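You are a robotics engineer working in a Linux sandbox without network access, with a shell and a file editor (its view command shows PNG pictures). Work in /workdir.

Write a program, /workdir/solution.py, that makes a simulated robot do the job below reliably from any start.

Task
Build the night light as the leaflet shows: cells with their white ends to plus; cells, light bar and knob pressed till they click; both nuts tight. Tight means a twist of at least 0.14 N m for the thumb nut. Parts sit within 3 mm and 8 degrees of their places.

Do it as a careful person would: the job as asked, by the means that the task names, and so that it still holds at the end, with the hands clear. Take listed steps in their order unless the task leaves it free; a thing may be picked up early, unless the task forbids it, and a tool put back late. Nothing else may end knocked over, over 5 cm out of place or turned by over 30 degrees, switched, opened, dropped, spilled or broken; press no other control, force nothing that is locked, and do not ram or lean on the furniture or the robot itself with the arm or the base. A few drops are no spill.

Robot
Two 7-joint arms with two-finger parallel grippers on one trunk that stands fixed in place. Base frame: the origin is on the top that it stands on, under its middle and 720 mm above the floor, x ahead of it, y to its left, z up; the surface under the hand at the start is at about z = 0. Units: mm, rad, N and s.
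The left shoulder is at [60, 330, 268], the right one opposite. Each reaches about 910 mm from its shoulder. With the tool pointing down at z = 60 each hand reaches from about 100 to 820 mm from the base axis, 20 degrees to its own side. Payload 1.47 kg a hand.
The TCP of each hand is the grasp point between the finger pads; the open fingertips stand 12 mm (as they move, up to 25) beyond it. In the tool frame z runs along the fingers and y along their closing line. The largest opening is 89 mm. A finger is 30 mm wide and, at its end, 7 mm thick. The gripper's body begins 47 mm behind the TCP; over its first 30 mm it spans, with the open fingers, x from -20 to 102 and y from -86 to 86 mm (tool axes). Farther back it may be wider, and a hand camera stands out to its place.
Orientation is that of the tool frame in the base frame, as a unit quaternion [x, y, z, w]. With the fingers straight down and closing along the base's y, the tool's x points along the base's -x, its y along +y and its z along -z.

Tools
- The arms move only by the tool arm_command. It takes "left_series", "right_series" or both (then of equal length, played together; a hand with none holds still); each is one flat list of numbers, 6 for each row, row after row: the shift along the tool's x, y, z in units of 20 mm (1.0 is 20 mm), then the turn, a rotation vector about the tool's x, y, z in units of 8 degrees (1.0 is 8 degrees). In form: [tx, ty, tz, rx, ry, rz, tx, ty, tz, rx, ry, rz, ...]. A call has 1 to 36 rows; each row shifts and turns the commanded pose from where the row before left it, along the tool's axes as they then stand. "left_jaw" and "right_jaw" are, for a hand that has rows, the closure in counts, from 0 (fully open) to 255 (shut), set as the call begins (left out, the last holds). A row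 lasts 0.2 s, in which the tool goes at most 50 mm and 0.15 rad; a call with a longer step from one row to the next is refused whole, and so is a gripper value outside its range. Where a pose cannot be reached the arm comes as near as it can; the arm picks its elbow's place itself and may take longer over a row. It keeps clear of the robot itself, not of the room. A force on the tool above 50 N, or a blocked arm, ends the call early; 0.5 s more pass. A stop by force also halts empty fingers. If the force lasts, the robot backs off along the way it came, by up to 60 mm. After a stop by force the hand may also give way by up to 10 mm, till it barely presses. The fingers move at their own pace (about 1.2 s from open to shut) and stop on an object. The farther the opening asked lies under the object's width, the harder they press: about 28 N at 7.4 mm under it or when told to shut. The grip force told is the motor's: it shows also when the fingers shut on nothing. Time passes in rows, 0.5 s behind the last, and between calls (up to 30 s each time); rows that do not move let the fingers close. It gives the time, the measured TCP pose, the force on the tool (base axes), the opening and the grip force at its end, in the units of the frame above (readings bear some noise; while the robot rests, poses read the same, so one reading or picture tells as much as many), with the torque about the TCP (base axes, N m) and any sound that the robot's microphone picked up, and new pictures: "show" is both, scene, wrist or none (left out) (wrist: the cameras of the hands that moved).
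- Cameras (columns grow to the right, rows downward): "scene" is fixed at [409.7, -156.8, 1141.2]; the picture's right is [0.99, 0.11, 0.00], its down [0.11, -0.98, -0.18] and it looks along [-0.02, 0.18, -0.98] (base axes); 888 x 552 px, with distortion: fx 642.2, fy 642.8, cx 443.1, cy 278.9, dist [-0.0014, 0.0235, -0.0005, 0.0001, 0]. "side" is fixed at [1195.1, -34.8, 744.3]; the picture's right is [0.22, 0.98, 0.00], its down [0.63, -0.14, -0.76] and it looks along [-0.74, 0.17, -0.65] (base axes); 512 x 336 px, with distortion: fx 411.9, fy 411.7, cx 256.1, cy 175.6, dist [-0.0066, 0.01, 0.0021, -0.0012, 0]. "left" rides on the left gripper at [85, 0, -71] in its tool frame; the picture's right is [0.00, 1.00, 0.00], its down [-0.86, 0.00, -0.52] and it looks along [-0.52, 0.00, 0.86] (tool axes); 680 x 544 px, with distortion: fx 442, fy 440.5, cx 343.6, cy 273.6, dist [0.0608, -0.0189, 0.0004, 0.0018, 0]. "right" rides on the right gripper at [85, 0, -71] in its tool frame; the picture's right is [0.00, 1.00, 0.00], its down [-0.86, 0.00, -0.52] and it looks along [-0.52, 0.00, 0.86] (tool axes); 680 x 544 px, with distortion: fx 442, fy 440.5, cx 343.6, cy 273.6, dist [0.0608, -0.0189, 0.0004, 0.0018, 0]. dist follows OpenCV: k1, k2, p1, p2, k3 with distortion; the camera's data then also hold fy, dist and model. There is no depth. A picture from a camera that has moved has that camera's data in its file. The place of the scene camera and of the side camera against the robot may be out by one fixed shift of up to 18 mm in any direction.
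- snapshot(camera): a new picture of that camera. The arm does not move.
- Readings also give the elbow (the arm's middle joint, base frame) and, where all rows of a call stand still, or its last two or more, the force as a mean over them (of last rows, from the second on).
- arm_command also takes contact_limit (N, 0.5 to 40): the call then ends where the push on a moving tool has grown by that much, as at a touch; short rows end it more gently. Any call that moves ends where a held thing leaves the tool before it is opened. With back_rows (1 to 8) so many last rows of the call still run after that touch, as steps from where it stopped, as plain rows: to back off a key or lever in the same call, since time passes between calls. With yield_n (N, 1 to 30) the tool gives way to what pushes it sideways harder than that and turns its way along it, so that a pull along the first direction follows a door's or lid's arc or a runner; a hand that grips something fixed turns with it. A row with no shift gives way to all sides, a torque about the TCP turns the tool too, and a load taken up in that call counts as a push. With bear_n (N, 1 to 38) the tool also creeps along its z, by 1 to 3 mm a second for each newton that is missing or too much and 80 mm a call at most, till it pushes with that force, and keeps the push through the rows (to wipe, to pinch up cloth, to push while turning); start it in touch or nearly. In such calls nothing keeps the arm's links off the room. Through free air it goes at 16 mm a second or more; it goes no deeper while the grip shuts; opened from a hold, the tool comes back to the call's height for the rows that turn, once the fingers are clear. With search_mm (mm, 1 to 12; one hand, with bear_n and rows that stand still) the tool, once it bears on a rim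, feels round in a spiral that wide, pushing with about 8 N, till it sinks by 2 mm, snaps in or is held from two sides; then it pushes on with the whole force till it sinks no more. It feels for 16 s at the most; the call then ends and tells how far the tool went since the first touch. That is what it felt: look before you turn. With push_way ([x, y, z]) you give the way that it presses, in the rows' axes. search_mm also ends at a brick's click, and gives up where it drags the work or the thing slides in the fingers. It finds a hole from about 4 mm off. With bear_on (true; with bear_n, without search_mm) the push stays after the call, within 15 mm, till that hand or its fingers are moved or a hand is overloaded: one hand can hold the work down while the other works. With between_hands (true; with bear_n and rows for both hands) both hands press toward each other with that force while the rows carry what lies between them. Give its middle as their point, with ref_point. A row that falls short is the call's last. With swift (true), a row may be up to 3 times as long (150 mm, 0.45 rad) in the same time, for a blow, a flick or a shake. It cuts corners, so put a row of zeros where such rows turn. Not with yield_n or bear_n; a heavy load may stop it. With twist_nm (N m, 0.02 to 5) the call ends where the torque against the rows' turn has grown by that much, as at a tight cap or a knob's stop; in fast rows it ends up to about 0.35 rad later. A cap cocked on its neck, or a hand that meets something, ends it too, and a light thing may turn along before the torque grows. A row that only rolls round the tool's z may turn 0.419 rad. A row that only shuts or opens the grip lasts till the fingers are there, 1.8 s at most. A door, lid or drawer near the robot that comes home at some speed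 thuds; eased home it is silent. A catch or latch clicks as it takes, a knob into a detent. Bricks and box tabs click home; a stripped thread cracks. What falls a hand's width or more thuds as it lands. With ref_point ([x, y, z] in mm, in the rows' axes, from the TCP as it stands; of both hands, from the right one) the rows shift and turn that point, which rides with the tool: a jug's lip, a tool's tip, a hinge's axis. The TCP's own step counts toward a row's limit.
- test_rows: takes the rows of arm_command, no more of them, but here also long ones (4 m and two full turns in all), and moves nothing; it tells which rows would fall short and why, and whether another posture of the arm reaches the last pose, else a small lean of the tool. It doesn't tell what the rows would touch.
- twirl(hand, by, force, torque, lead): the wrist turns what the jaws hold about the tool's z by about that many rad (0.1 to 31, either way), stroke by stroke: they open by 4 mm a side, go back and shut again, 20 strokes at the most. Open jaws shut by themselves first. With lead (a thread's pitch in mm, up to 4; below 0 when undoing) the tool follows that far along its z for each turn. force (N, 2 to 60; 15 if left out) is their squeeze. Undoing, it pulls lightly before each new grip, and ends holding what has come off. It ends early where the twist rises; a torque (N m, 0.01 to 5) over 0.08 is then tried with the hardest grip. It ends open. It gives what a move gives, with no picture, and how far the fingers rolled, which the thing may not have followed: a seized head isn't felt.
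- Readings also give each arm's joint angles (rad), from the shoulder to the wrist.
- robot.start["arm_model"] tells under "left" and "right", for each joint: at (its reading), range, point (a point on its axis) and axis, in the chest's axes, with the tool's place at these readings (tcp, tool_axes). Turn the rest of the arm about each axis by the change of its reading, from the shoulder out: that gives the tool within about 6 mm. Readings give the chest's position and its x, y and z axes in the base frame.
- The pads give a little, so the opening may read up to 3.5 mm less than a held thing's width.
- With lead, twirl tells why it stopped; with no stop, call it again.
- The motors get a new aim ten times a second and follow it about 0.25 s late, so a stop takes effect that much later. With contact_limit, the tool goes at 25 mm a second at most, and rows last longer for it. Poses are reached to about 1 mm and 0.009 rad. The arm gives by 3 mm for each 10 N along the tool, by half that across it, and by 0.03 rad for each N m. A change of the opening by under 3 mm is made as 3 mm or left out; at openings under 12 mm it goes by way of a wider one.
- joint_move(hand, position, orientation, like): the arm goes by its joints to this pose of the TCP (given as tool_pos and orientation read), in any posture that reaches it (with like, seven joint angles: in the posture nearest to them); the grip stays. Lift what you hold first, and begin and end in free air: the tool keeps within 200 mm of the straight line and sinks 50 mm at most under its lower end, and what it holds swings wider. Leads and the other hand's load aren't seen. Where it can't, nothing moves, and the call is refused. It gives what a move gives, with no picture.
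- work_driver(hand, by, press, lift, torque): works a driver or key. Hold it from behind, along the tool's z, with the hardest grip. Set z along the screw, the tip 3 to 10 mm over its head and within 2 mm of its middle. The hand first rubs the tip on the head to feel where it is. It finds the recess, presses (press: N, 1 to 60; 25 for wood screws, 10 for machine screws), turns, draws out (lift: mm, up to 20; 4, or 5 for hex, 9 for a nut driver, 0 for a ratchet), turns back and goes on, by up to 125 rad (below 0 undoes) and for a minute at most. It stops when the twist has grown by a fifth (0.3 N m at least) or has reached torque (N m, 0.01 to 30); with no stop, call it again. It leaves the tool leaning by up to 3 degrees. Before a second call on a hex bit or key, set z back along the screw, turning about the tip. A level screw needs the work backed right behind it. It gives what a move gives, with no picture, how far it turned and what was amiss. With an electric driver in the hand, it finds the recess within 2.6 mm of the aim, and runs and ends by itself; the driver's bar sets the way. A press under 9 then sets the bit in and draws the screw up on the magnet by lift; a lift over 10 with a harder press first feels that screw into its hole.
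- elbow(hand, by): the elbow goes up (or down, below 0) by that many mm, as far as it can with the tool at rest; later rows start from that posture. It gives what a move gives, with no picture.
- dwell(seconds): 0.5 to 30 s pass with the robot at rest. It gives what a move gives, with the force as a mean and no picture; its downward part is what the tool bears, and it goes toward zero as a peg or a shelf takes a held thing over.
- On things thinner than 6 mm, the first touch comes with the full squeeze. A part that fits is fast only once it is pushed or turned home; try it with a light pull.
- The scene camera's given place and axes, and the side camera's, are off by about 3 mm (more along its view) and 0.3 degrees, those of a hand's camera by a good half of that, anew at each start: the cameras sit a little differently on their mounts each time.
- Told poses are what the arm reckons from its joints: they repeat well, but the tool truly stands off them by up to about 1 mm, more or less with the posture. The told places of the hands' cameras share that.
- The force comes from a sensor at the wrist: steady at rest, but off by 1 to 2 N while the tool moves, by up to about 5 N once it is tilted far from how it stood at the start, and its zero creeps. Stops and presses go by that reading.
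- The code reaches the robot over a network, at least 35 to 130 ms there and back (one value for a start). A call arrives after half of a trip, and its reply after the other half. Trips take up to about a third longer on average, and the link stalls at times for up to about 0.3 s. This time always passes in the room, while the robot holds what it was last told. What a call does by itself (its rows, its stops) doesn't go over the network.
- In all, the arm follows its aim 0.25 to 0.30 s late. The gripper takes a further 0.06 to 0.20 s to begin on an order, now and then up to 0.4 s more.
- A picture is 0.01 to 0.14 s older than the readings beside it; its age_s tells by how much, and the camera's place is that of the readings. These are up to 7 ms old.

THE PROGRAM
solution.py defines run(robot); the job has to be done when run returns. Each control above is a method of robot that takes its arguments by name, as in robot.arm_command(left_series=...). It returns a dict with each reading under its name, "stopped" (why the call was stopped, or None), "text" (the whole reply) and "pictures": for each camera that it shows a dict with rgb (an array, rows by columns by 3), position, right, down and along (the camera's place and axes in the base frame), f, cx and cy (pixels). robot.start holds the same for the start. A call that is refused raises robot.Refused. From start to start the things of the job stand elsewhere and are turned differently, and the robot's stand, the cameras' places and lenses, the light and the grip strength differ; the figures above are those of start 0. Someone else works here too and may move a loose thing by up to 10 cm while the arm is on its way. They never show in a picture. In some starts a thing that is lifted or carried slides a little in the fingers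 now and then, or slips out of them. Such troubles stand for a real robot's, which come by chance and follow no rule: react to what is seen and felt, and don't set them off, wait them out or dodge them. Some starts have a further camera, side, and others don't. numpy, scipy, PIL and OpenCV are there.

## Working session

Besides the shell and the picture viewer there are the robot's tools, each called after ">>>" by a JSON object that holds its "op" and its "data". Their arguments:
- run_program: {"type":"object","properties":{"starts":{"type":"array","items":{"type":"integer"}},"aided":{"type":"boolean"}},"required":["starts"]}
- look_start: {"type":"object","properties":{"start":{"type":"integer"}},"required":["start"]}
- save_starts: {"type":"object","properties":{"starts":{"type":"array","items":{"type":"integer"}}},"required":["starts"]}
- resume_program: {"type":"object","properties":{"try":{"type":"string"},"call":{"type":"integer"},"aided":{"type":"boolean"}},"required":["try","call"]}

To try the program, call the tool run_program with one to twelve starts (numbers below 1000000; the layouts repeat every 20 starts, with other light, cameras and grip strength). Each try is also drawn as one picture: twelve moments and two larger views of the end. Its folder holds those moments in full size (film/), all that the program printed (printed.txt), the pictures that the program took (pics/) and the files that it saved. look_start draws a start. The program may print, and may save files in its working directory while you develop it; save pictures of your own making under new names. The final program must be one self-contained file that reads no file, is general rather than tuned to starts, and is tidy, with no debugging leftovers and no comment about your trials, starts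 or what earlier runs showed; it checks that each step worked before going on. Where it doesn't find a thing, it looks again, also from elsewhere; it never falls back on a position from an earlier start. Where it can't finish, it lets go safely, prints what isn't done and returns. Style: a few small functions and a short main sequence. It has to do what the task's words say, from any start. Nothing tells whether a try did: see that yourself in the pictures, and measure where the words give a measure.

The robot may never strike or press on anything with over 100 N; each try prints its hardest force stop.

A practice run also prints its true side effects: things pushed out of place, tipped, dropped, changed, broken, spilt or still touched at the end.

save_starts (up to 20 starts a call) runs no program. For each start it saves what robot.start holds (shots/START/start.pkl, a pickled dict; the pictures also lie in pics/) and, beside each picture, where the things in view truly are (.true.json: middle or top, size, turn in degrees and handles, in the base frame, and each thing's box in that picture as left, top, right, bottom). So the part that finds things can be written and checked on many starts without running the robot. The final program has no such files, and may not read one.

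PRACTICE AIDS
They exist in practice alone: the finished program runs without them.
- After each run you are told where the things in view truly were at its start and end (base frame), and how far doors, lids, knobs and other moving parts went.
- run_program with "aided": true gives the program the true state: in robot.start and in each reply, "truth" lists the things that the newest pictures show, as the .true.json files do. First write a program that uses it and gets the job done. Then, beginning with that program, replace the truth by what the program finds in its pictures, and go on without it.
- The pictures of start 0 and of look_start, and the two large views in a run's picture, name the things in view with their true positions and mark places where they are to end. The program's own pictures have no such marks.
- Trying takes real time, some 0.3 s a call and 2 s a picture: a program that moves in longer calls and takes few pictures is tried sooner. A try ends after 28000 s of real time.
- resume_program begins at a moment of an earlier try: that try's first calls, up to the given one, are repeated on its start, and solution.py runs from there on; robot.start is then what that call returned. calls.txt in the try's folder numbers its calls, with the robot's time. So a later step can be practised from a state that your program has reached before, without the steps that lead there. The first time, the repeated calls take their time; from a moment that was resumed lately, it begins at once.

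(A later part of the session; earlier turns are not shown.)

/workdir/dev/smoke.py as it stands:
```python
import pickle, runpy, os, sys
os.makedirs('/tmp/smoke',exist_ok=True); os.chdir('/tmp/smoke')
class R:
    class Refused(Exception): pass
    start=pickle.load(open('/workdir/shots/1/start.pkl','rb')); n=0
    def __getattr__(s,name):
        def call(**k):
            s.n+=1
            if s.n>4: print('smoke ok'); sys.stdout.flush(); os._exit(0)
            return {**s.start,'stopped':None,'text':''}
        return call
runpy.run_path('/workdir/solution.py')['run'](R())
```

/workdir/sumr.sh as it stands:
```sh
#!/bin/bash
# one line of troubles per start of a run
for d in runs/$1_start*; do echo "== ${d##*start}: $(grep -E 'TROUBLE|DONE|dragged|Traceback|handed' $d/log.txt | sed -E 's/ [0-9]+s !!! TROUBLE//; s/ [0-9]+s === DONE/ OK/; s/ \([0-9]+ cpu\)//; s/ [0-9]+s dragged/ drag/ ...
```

>>> {"op": "run_program", "data": {"starts": [241,242,243,244,245,246,247,248,249,250,251,252]}}

```text
start 241: the program ran to its end; ended at 1209 s after 623 calls; force stops 0; side effects: none; picture: runs/040_start241/film.png
truly, at the start (base frame, mm): slotted cover middle [413.0, 87.0, 29.0], turned -100.0 degrees; forest panel middle [580.0, 305.0, 38.0], turned 90.0 degrees; mountain panel middle [495.0, 305.0, 52.0], turned 90.0 degrees; sun panel middle [408.0, 305.0, 68.0], turned 90.0 degrees; battery cell middle [477.0, -242.0, 7.0], turned 126.0 degrees; battery cell middle [529.0, -143.0, 17.0], turned 178.0 degrees; light bar middle [551.0, -51.0, 21.0], turned 162.0 degrees; thumb nut middle [440.0, -145.0, 29.0], turned 90.0 degrees; thumb nut middle [440.0, -80.0, 29.0], turned 90.0 degrees; dimmer knob middle [331.0, -103.0, 18.0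], turned 8.0 degrees; night light leaflet middle [172.0, -12.0, 133.0], turned 94.0 degrees; night light kit board middle [490.0, 100.0, 14.0], turned 90.0 degrees; night light base middle [520.0, 100.0, 39.0], turned 90.0 degrees
truly, at the end (base frame, mm): slotted cover middle [498.0, 103.0, 39.0], turned -90.0 degrees; forest panel middle [513.0, 103.0, 77.0], turned 90.0 degrees; mountain panel middle [498.0, 103.0, 91.0], turned 90.0 degrees; sun panel middle [483.0, 104.0, 108.0], turned 91.0 degrees; battery cell middle [498.0, 73.0, 31.0], turned 90.0 degrees; battery cell middle [498.0, 132.0, 31.0], turned 90.0 degrees; light bar middle [498.0, 103.0, 40.0], turned -90.0 degrees; thumb nut middle [498.0, 187.0, 65.0], turned 107.0 degrees; thumb nut middle [499.0, 19.0, 65.0], turned 93.0 degrees; dimmer knob middle [546.0, 103.0, 31.0], turned 73.0 degrees
the cover is not where it was

start 242: the program ran to its end; ended at 1298 s after 631 calls; force stops 0; side effects: none; picture: runs/040_start242/film.png
truly, at the start (base frame, mm): slotted cover middle [359.0, 115.0, 29.0], turned -123.0 degrees; forest panel middle [626.0, 88.0, 38.0], turned 45.0 degrees; mountain panel middle [566.0, 148.0, 52.0], turned 45.0 degrees; sun panel middle [505.0, 210.0, 68.0], turned 45.0 degrees; battery cell middle [194.0, -252.0, 7.0], turned -152.0 degrees; battery cell middle [83.0, -167.0, 7.0], turned 137.0 degrees; light bar middle [329.0, -254.0, 20.0], turned -11.0 degrees; thumb nut middle [209.0, -131.0, 29.0], turned 45.0 degrees; thumb nut middle [255.0, -85.0, 29.0], turned 45.0 degrees; dimmer knob middle [425.0, -226.0, 12.0], turned -166.0 degrees; night light leaflet middle [257.0, 278.0, 133.0], turned 44.0 degrees;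 night light base middle [438.0, -14.0, 39.0], turned 45.0 degrees; night light kit board middle [417.0, 7.0, 14.0], turned 45.0 degrees
truly, at the end (base frame, mm): slotted cover middle [424.0, 3.0, 39.0], turned -136.0 degrees; forest panel middle [435.0, -8.0, 77.0], turned 44.0 degrees; mountain panel middle [424.0, 3.0, 91.0], turned 44.0 degrees; sun panel middle [414.0, 14.0, 108.0], turned 44.0 degrees; battery cell middle [403.0, -19.0, 31.0], turned 45.0 degrees; battery cell middle [445.0, 22.0, 31.0], turned 44.0 degrees; light bar middle [424.0, 2.0, 40.0], turned 44.0 degrees; thumb nut middle [484.0, 61.0, 65.0], turned 94.0 degrees; thumb nut middle [364.0, -57.0, 65.0], turned 25.0 degrees; dimmer knob middle [458.0, -32.0, 31.0], turned 8.0 degrees; night light leaflet middle [257.0, 278.0, 133.0], turned 44.0 degrees
the arm found no way

start 243: the program ran to its end; ended at 1172 s after 598 calls; force stops 0; side effects: none; picture: runs/040_start243/film.png
truly, at the start (base frame, mm): slotted cover middle [343.0, 81.0, 29.0], turned 45.0 degrees; forest panel middle [626.0, 88.0, 38.0], turned 45.0 degrees; mountain panel middle [566.0, 148.0, 52.0], turned 45.0 degrees; sun panel middle [505.0, 210.0, 68.0], turned 45.0 degrees; battery cell middle [177.0, -214.0, 7.0], turned 84.0 degrees; battery cell middle [161.0, -85.0, 17.0], turned -24.0 degrees; light bar middle [311.0, -249.0, 20.0], turned -137.0 degrees; thumb nut middle [209.0, -131.0, 29.0], turned 45.0 degrees; thumb nut middle [255.0, -85.0, 29.0], turned 45.0 degrees; dimmer knob middle [496.0, -132.0, 18.0], turned -64.0 degrees; night light leaflet middle [255.0, 277.0, 133.0], turned 42.0 degrees; night light kit board middle [417.0, 7.0, 14.0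], turned 45.0 degrees; night light base middle [438.0, -14.0, 39.0], turned 45.0 degrees
truly, at the end (base frame, mm): slotted cover middle [423.0, 2.0, 39.0], turned 43.0 degrees; forest panel middle [433.0, -9.0, 77.0], turned 43.0 degrees; mountain panel middle [423.0, 2.0, 91.0], turned 43.0 degrees; sun panel middle [412.0, 13.0, 108.0], turned 43.0 degrees; battery cell middle [400.0, -18.0, 31.0], turned 43.0 degrees; battery cell middle [443.0, 23.0, 31.0], turned 44.0 degrees; light bar middle [422.0, 3.0, 40.0], turned 43.0 degrees; thumb nut middle [361.0, -55.0, 65.0], turned 70.0 degrees; thumb nut middle [483.0, 60.0, 65.0], turned 66.0 degrees; dimmer knob middle [455.0, -32.0, 31.0], turned -80.0 degrees; night light leaflet middle [255.0, 277.0, 133.0], turned 42.0 degrees

start 244: the program ran to its end; ended at 1206 s after 632 calls; force stops 0; side effects: none; picture: runs/040_start244/film.png
truly, at the start (base frame, mm): slotted cover middle [347.0, 105.0, 29.0], turned -138.0 degrees; forest panel middle [626.0, 88.0, 38.0], turned 45.0 degrees; mountain panel middle [566.0, 148.0, 52.0], turned 45.0 degrees; sun panel middle [505.0, 210.0, 68.0], turned 45.0 degrees; battery cell middle [167.0, -295.0, 7.0], turned 137.0 degrees; battery cell middle [167.0, -179.0, 14.0], turned -131.0 degrees; light bar middle [373.0, -149.0, 18.0], turned -57.0 degrees; thumb nut middle [209.0, -131.0, 29.0], turned 45.0 degrees; thumb nut middle [255.0, -85.0, 29.0], turned 45.0 degrees; dimmer knob middle [246.0, 17.0, 18.0], turned 43.0 degrees; night light leaflet middle [271.0, 297.0, 133.0], turned 46.0 degrees; night light kit board middle [417.0, 7.0, 14.0], turned 45.0 degrees; night light base middle [438.0, -14.0, 39.0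], turned 45.0 degrees
truly, at the end (base frame, mm): slotted cover middle [426.0, 3.0, 39.0], turned -136.0 degrees; forest panel middle [437.0, -8.0, 77.0], turned 44.0 degrees; mountain panel middle [426.0, 3.0, 91.0], turned 44.0 degrees; sun panel middle [416.0, 14.0, 108.0], turned 44.0 degrees; battery cell middle [404.0, -17.0, 31.0], turned 45.0 degrees; battery cell middle [447.0, 23.0, 31.0], turned 44.0 degrees; light bar middle [426.0, 3.0, 40.0], turned 44.0 degrees; thumb nut middle [365.0, -54.0, 65.0], turned 55.0 degrees; thumb nut middle [487.0, 61.0, 65.0], turned 77.0 degrees; dimmer knob middle [459.0, -31.0, 31.0], turned 53.0 degrees; night light leaflet middle [271.0, 297.0, 133.0], turned 46.0 degrees

start 245: the program ran to its end; ended at 1259 s after 663 calls; force stops 0; side effects: none; picture: runs/040_start245/film.png
truly, at the start (base frame, mm): slotted cover middle [367.0, 35.0, 29.0], turned 106.0 degrees; forest panel middle [580.0, 205.0, 38.0], turned 90.0 degrees; mountain panel middle [495.0, 205.0, 52.0], turned 90.0 degrees; sun panel middle [410.0, 205.0, 68.0], turned 90.0 degrees; battery cell middle [527.0, -338.0, 7.0], turned -25.0 degrees; battery cell middle [380.0, -164.0, 17.0], turned -35.0 degrees; light bar middle [535.0, -162.0, 19.0], turned -169.0 degrees; thumb nut middle [440.0, -245.0, 29.0], turned 90.0 degrees; thumb nut middle [440.0, -180.0, 29.0], turned 90.0 degrees; dimmer knob middle [663.0, -213.0, 11.0], turned -98.0 degrees; night light leaflet middle [181.0, -31.0, 133.0], turned 94.0 degrees; night light kit board middle [490.0, 0.0, 14.0], turned 90.0 degrees; night light base middle [520.0, 0.0, 39.0], turned 90.0 degrees
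truly, at the end (base frame, mm): slotted cover middle [500.0, 2.0, 39.0], turned 89.0 degrees; forest panel middle [516.0, 2.0, 77.0], turned 88.0 degrees; mountain panel middle [500.0, 2.0, 91.0], turned 88.0 degrees; sun panel middle [485.0, 2.0, 108.0], turned 89.0 degrees; battery cell middle [499.0, -28.0, 31.0], turned 88.0 degrees; battery cell middle [500.0, 31.0, 31.0], turned 89.0 degrees; light bar middle [500.0, 2.0, 40.0], turned 89.0 degrees; thumb nut middle [498.0, -82.0, 65.0], turned 10.0 degrees; thumb nut middle [502.0, 86.0, 65.0], turned 113.0 degrees; dimmer knob middle [548.0, 1.0, 31.0], turned -98.0 degrees
the thumb nut slipped out of the fingers

start 246: the program ran to its end; ended at 1213 s after 654 calls; force stops 0; side effects: none; picture: runs/040_start246/film.png
truly, at the start (base frame, mm): slotted cover middle [385.0, 100.0, 29.0], turned 90.0 degrees; forest panel middle [580.0, 305.0, 38.0], turned 90.0 degrees; mountain panel middle [495.0, 305.0, 52.0], turned 90.0 degrees; sun panel middle [408.0, 305.0, 68.0], turned 90.0 degrees; battery cell middle [529.0, -153.0, 17.0], turned 86.0 degrees; battery cell middle [612.0, -181.0, 17.0], turned 10.0 degrees; light bar middle [590.0, -105.0, 20.0], turned 90.0 degrees; thumb nut middle [440.0, -145.0, 29.0], turned 90.0 degrees; thumb nut middle [440.0, -80.0, 29.0], turned 90.0 degrees; dimmer knob middle [440.0, -211.0, 8.0], turned -132.0 degrees; night light kit board middle [490.0, 100.0, 14.0], turned 90.0 degrees; night light base middle [520.0, 100.0, 39.0], turned 90.0 degrees; night light leaflet middle [196.0, 67.0, 133.0], turned 88.0 degrees
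truly, at the end (base frame, mm): slotted cover middle [501.0, 101.0, 39.0], turned 89.0 degrees; forest panel middle [516.0, 101.0, 77.0], turned 89.0 degrees; mountain panel middle [501.0, 102.0, 91.0], turned 89.0 degrees; sun panel middle [486.0, 102.0, 108.0], turned 90.0 degrees; battery cell middle [501.0, 130.0, 31.0], turned 89.0 degrees; battery cell middle [500.0, 71.0, 31.0], turned 89.0 degrees; light bar middle [500.0, 101.0, 40.0], turned 89.0 degrees; thumb nut middle [501.0, 185.0, 65.0], turned 127.0 degrees; thumb nut middle [499.0, 17.0, 65.0], turned 101.0 degrees; dimmer knob middle [548.0, 100.0, 31.0], turned -58.0 degrees

start 247: the program ran to its end; ended at 1232 s after 637 calls; force stops 0; side effects: none; picture: runs/040_start247/film.png
truly, at the start (base frame, mm): slotted cover middle [374.0, -31.0, 29.0], turned 68.0 degrees; forest panel middle [580.0, 205.0, 38.0], turned 90.0 degrees; mountain panel middle [495.0, 205.0, 52.0], turned 90.0 degrees; sun panel middle [408.0, 205.0, 68.0], turned 90.0 degrees; battery cell middle [468.0, -343.0, 7.0], turned -154.0 degrees; battery cell middle [365.0, -216.0, 17.0], turned -77.0 degrees; light bar middle [613.0, -155.0, 18.0], turned -86.0 degrees; thumb nut middle [440.0, -245.0, 29.0], turned 90.0 degrees; thumb nut middle [440.0, -180.0, 29.0], turned 90.0 degrees; dimmer knob middle [553.0, -208.0, 18.0], turned -80.0 degrees; night light leaflet middle [176.0, -37.0, 133.0], turned 89.0 degrees; night light kit board middle [490.0, 0.0, 14.0], turned 90.0 degrees; night light base middle [520.0, 0.0, 39.0], turned 90.0 degrees
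truly, at the end (base frame, mm): slotted cover middle [502.0, 0.0, 39.0], turned 89.0 degrees; forest panel middle [517.0, 0.0, 77.0], turned 89.0 degrees; mountain panel middle [502.0, 1.0, 91.0], turned 89.0 degrees; sun panel middle [487.0, 1.0, 108.0], turned 89.0 degrees; battery cell middle [501.0, -30.0, 31.0], turned 89.0 degrees; battery cell middle [501.0, 29.0, 31.0], turned 89.0 degrees; light bar middle [501.0, 0.0, 40.0], turned -91.0 degrees; thumb nut middle [500.0, -84.0, 65.0], turned 103.0 degrees; thumb nut middle [502.0, 84.0, 65.0], turned 103.0 degrees; dimmer knob middle [549.0, -1.0, 31.0], turned -75.0 degrees
the cell slipped out of the fingers

start 248: the program ran to its end; ended at 1296 s after 669 calls; force stops 0; side effects: none; picture: runs/040_start248/film.png
truly, at the start (base frame, mm): slotted cover middle [385.0, 100.0, 29.0], turned 90.0 degrees; forest panel middle [580.0, 305.0, 38.0], turned 90.0 degrees; mountain panel middle [495.0, 305.0, 52.0], turned 90.0 degrees; sun panel middle [409.0, 305.0, 68.0], turned 90.0 degrees; battery cell middle [527.0, -158.0, 17.0], turned 111.0 degrees; battery cell middle [352.0, -101.0, 17.0], turned 140.0 degrees; light bar middle [644.0, 115.0, 17.0], turned 93.0 degrees; thumb nut middle [440.0, -145.0, 29.0], turned 90.0 degrees; thumb nut middle [440.0, -80.0, 29.0], turned 90.0 degrees; dimmer knob middle [316.0, 193.0, 11.0], turned -91.0 degrees; night light leaflet middle [171.0, 5.0, 133.0], turned 92.0 degrees; night light kit board middle [490.0, 100.0, 14.0], turned 90.0 degrees; night light base middle [520.0, 100.0, 39.0], turned 90.0 degrees
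truly, at the end (base frame, mm): slotted cover middle [499.0, 101.0, 39.0], turned 90.0 degrees; forest panel middle [514.0, 101.0, 77.0], turned 90.0 degrees; mountain panel middle [499.0, 101.0, 91.0], turned 90.0 degrees; sun panel middle [484.0, 102.0, 108.0], turned 90.0 degrees; battery cell middle [499.0, 72.0, 31.0], turned 90.0 degrees; battery cell middle [499.0, 131.0, 31.0], turned 90.0 degrees; light bar middle [499.0, 102.0, 40.0], turned -90.0 degrees; thumb nut middle [500.0, 186.0, 65.0], turned 117.0 degrees; thumb nut middle [499.0, 18.0, 65.0], turned 108.0 degrees; dimmer knob middle [547.0, 101.0, 31.0], turned -105.0 degrees

start 249: the program ran to its end; ended at 1167 s after 601 calls; force stops 0; side effects: none; picture: runs/040_start249/film.png
truly, at the start (base frame, mm): slotted cover middle [385.0, 0.0, 29.0], turned 90.0 degrees; forest panel middle [580.0, 205.0, 38.0], turned 90.0 degrees; mountain panel middle [495.0, 205.0, 52.0], turned 90.0 degrees; sun panel middle [408.0, 205.0, 68.0], turned 90.0 degrees; battery cell middle [479.0, -324.0, 7.0], turned -148.0 degrees; battery cell middle [381.0, -307.0, 15.0], turned 98.0 degrees; light bar middle [627.0, -160.0, 17.0], turned -78.0 degrees; thumb nut middle [440.0, -245.0, 29.0], turned 90.0 degrees; thumb nut middle [440.0, -180.0, 29.0], turned 90.0 degrees; dimmer knob middle [567.0, -272.0, 18.0], turned 157.0 degrees; night light leaflet middle [204.0, 33.0, 133.0], turned 87.0 degrees; night light kit board middle [490.0, 0.0, 14.0], turned 90.0 degrees; night light base middle [520.0, 0.0, 39.0], turned 90.0 degrees
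truly, at the end (base frame, mm): slotted cover middle [501.0, 4.0, 39.0], turned 90.0 degrees; forest panel middle [516.0, 3.0, 77.0], turned 90.0 degrees; mountain panel middle [501.0, 4.0, 91.0], turned 90.0 degrees; sun panel middle [486.0, 3.0, 108.0], turned 90.0 degrees; battery cell middle [501.0, -27.0, 31.0], turned 90.0 degrees; battery cell middle [501.0, 32.0, 31.0], turned 90.0 degrees; light bar middle [501.0, 3.0, 40.0], turned -90.0 degrees; thumb nut middle [501.0, -81.0, 65.0], turned 102.0 degrees; thumb nut middle [501.0, 87.0, 65.0], turned 122.0 degrees; dimmer knob middle [549.0, 3.0, 31.0], turned 90.0 degrees

start 250: the program ran to its end; ended at 1284 s after 656 calls; force stops 0; side effects: none; picture: runs/040_start250/film.png
truly, at the start (base frame, mm): slotted cover middle [540.0, -64.0, 29.0], turned -126.0 degrees; forest panel middle [661.0, 124.0, 38.0], turned 45.0 degrees; mountain panel middle [601.0, 184.0, 52.0], turned 45.0 degrees; sun panel middle [540.0, 245.0, 68.0], turned 45.0 degrees; battery cell middle [256.0, -174.0, 17.0], turned 23.0 degrees; battery cell middle [323.0, 188.0, 7.0], turned 70.0 degrees; light bar middle [442.0, -169.0, 17.0], turned 145.0 degrees; thumb nut middle [244.0, -95.0, 29.0], turned 45.0 degrees; thumb nut middle [290.0, -49.0, 29.0], turned 45.0 degrees; dimmer knob middle [375.0, 34.0, 18.0], turned -96.0 degrees; night light leaflet middle [213.0, 234.0, 133.0], turned 47.0 degrees; night light base middle [474.0, 21.0, 39.0], turned 45.0 degrees; night light kit board middle [453.0, 42.0, 14.0], turned 45.0 degrees
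truly, at the end (base frame, mm): slotted cover middle [459.0, 32.0, 39.0], turned -135.0 degrees; forest panel middle [469.0, 21.0, 77.0], turned 44.0 degrees; mountain panel middle [459.0, 32.0, 91.0], turned 45.0 degrees; sun panel middle [448.0, 43.0, 108.0], turned 44.0 degrees; battery cell middle [479.0, 53.0, 31.0], turned 44.0 degrees; battery cell middle [437.0, 11.0, 31.0], turned 45.0 degrees; light bar middle [459.0, 33.0, 40.0], turned -135.0 degrees; thumb nut middle [399.0, -27.0, 65.0], turned 21.0 degrees; thumb nut middle [518.0, 92.0, 65.0], turned 48.0 degrees; dimmer knob middle [492.0, -1.0, 31.0], turned 105.0 degrees; night light leaflet middle [213.0, 234.0, 133.0], turned 47.0 degrees
the light bar slipped out of the fingers

start 251: the program ran to its end; ended at 1564 s after 829 calls; force stops 0; side effects: none; picture: runs/040_start251/film.png
truly, at the start (base frame, mm): slotted cover middle [385.0, 100.0, 29.0], turned 90.0 degrees; forest panel middle [580.0, 305.0, 38.0], turned 90.0 degrees; mountain panel middle [495.0, 305.0, 52.0], turned 90.0 degrees; sun panel middle [408.0, 305.0, 68.0], turned 90.0 degrees; battery cell middle [488.0, -215.0, 7.0], turned 176.0 degrees; battery cell middle [573.0, -111.0, 17.0], turned -116.0 degrees; light bar middle [638.0, -187.0, 12.0], turned -178.0 degrees; thumb nut middle [440.0, -145.0, 29.0], turned 90.0 degrees; thumb nut middle [440.0, -80.0, 29.0], turned 90.0 degrees; dimmer knob middle [378.0, -215.0, 8.0], turned -162.0 degrees; night light base middle [520.0, 100.0, 39.0], turned 90.0 degrees; night light kit board middle [490.0, 100.0, 14.0], turned 90.0 degrees; night light leaflet middle [195.0, 58.0, 133.0], turned 91.0 degrees
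truly, at the end (base frame, mm): slotted cover middle [496.0, 103.0, 39.0], turned 90.0 degrees; forest panel middle [511.0, 103.0, 77.0], turned 90.0 degrees; mountain panel middle [496.0, 103.0, 91.0], turned 90.0 degrees; sun panel middle [481.0, 103.0, 108.0], turned 90.0 degrees; battery cell middle [496.0, 73.0, 31.0], turned 91.0 degrees; battery cell middle [496.0, 132.0, 31.0], turned 90.0 degrees; light bar middle [496.0, 103.0, 40.0], turned 90.0 degrees; thumb nut middle [496.0, 19.0, 65.0], turned 110.0 degrees; thumb nut middle [496.0, 187.0, 65.0], turned 114.0 degrees; dimmer knob middle [544.0, 103.0, 31.0], turned -92.0 degrees
the cell slipped out of the fingers

start 252: the program ran to its end; ended at 1227 s after 612 calls; force stops 0; side effects: none; picture: runs/040_start252/film.png
truly, at the start (base frame, mm): slotted cover middle [385.0, 100.0, 29.0], turned 90.0 degrees; forest panel middle [580.0, 305.0, 38.0], turned 90.0 degrees; mountain panel middle [495.0, 305.0, 52.0], turned 90.0 degrees; sun panel middle [408.0, 305.0, 68.0], turned 90.0 degrees; battery cell middle [473.0, -215.0, 7.0], turned -174.0 degrees; battery cell middle [691.0, -139.0, 7.0], turned -91.0 degrees; light bar middle [653.0, 120.0, 12.0], turned 54.0 degrees; thumb nut middle [440.0, -145.0, 29.0], turned 90.0 degrees; thumb nut middle [440.0, -80.0, 29.0], turned 90.0 degrees; dimmer knob middle [349.0, -108.0, 18.0], turned 125.0 degrees; night light kit board middle [490.0, 100.0, 14.0], turned 90.0 degrees; night light base middle [520.0, 100.0, 39.0], turned 90.0 degrees; night light leaflet middle [204.0, 47.0, 133.0], turned 89.0 degrees
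truly, at the end (base frame, mm): slotted cover middle [503.0, 98.0, 39.0], turned 90.0 degrees; forest panel middle [518.0, 97.0, 77.0], turned 90.0 degrees; mountain panel middle [503.0, 98.0, 91.0], turned 90.0 degrees; sun panel middle [488.0, 98.0, 108.0], turned 90.0 degrees; battery cell middle [502.0, 68.0, 31.0], turned 90.0 degrees; battery cell middle [503.0, 127.0, 31.0], turned 90.0 degrees; light bar middle [502.0, 98.0, 40.0], turned -90.0 degrees; thumb nut middle [502.0, 14.0, 65.0], turned 101.0 degrees; thumb nut middle [503.0, 182.0, 65.0], turned 127.0 degrees; dimmer knob middle [550.0, 98.0, 31.0], turned -176.0 degrees
the cell is not where it was
```

```bash
cd /workdir; ./sumr.sh 040 | sed -E 's/#[0-9]+ OK [a-z ]+;\+?//g'; for d in runs/040_start*; do echo "${d##*start} snaps $(grep -c 'heard: snap' $d/log.txt) other sounds: $(grep -o 'heard: [a-z ,]*' $d/log.txt | grep -v snap | sort | uniq -c | tr '\n' ' ') torque $(grep -E 'roll 0.80' $d/log.txt | awk '{print $5,$NF}' | tr '\n' ' ')"; done; grep -B6 -A3 "REFUSED" runs/040_start242/log.txt | cut -c1-170
```

```text
== 241: #171 cover is not where it was;
== 242: #30 arm found no way;
== 243: 
== 244: 
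== 245: #208 nut slipped out of fingers;
== 246: 
== 247: #86 cell slipped out of fingers;
== 248: 
== 249: 
== 250: #156 bar slipped out of fingers;
== 251: #44 cell slipped out of fingers;
== 252: #81 cell is not where it was;
241 snaps 4 other sounds:  torque True -0.06 True -0.03 
242 snaps 4 other sounds:  torque True -0.1 True -0.01 
243 snaps 4 other sounds:  torque True 0.0 True -0.1 
244 snaps 4 other sounds:  torque True 0.02 True -0.03 
245 snaps 4 other sounds:  torque True -0.02 True 0.03 
246 snaps 4 other sounds:  torque True -0.01 True 0.04 
247 snaps 4 other sounds:  torque True -0.01 True 0.03 
248 snaps 4 other sounds:  torque True -0.1 True -0.06 
249 snaps 4 other sounds:  torque True -0.07 True -0.05 
250 snaps 4 other sounds:  torque True 0.01 True -0.03 
251 snaps 4 other sounds:       1 heard: thud   torque True -0.02 True 0.11 
252 snaps 4 other sounds:  torque True -0.04 True -0.02 
#21 70s   refit base n2 0.70 [439.2 -13.4 38.6] yaw 45.0 lean 0.0
#23 73s    go l [102 -157 88] q [1.3 0.2 0.1 2.2 0.4 0.6 -1.6] links 45
#25 76s    go l [83 -161 90] q [0.9 0.3 0.6 2.1 -0.3 0.8 -2.5] links 21
#26 77s   refit cell n2 0.81 [83.9 -167.3 7.5] yaw 137.5 lean 6.2
#26 77s seat? cell inf miss [-363.5 -187.4 -23.1]
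#26 77s plan cell direct 1.4 left gap 27 grip [-6.0 -0.0 28.7] z [0.00 0.00 -1.00] tool z [0.00 -0.01 -1.00]
#30 100s REFUSED joint_move it found no way there; nothing moved
#30 100s !!! TROUBLE the arm found no way 
#31 102s    go l [481 -38 189] q [0.7 0.3 0.0 1.7 -0.0 1.1 0.2] links 45
#34 109s    go l [464 29 189] q [0.7 0.1 -0.0 2.0 0.0 1.0 1.7] links 45
```

View /workdir/runs/040_start251/film.png

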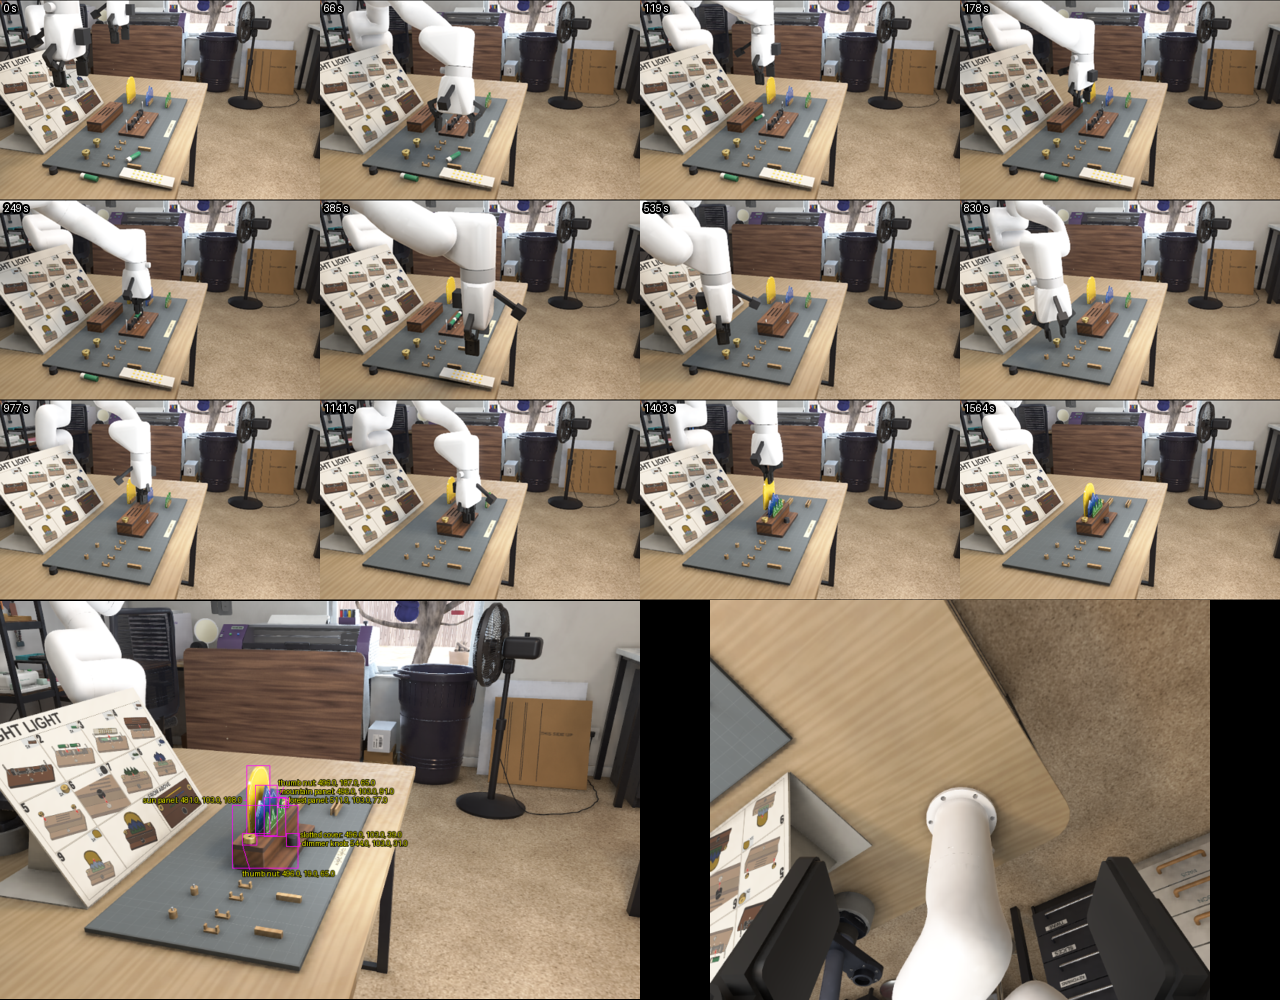

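```bash
cd /workdir && ls && diff -r src dev/src_040 && echo same; cat mk.sh; wc -l src/*; ls runs | tail -15
```

```text
dev
fk.sh
lg.sh
mk.sh
mont.py
pics
pr.sh
res.sh
runs
shots
solution.py
src
start0
sumr.sh
tr.sh
truth.py
v
same
#!/bin/bash
cd /workdir
if [ "$1" = final ]; then cat src/*.py > solution.py; else cat src/*.py dev/dbg.py $1 > solution.py; fi
python -m pyflakes solution.py 2>/dev/null; python -c "import ast;ast.parse(open('solution.py').read())"; wc -l solution.py
python dev/smoke.py 2>&1 | tail -3
  104 src/a_geom.py
  238 src/b_things.py
  335 src/c_vision.py
  173 src/d_arm.py
  269 src/e_bench.py
  571 src/f_steps.py
 1690 total
039_start125
039_start126
039_start131
040_start241
040_start242
040_start243
040_start244
040_start245
040_start246
040_start247
040_start248
040_start249
040_start250
040_start251
040_start252
```

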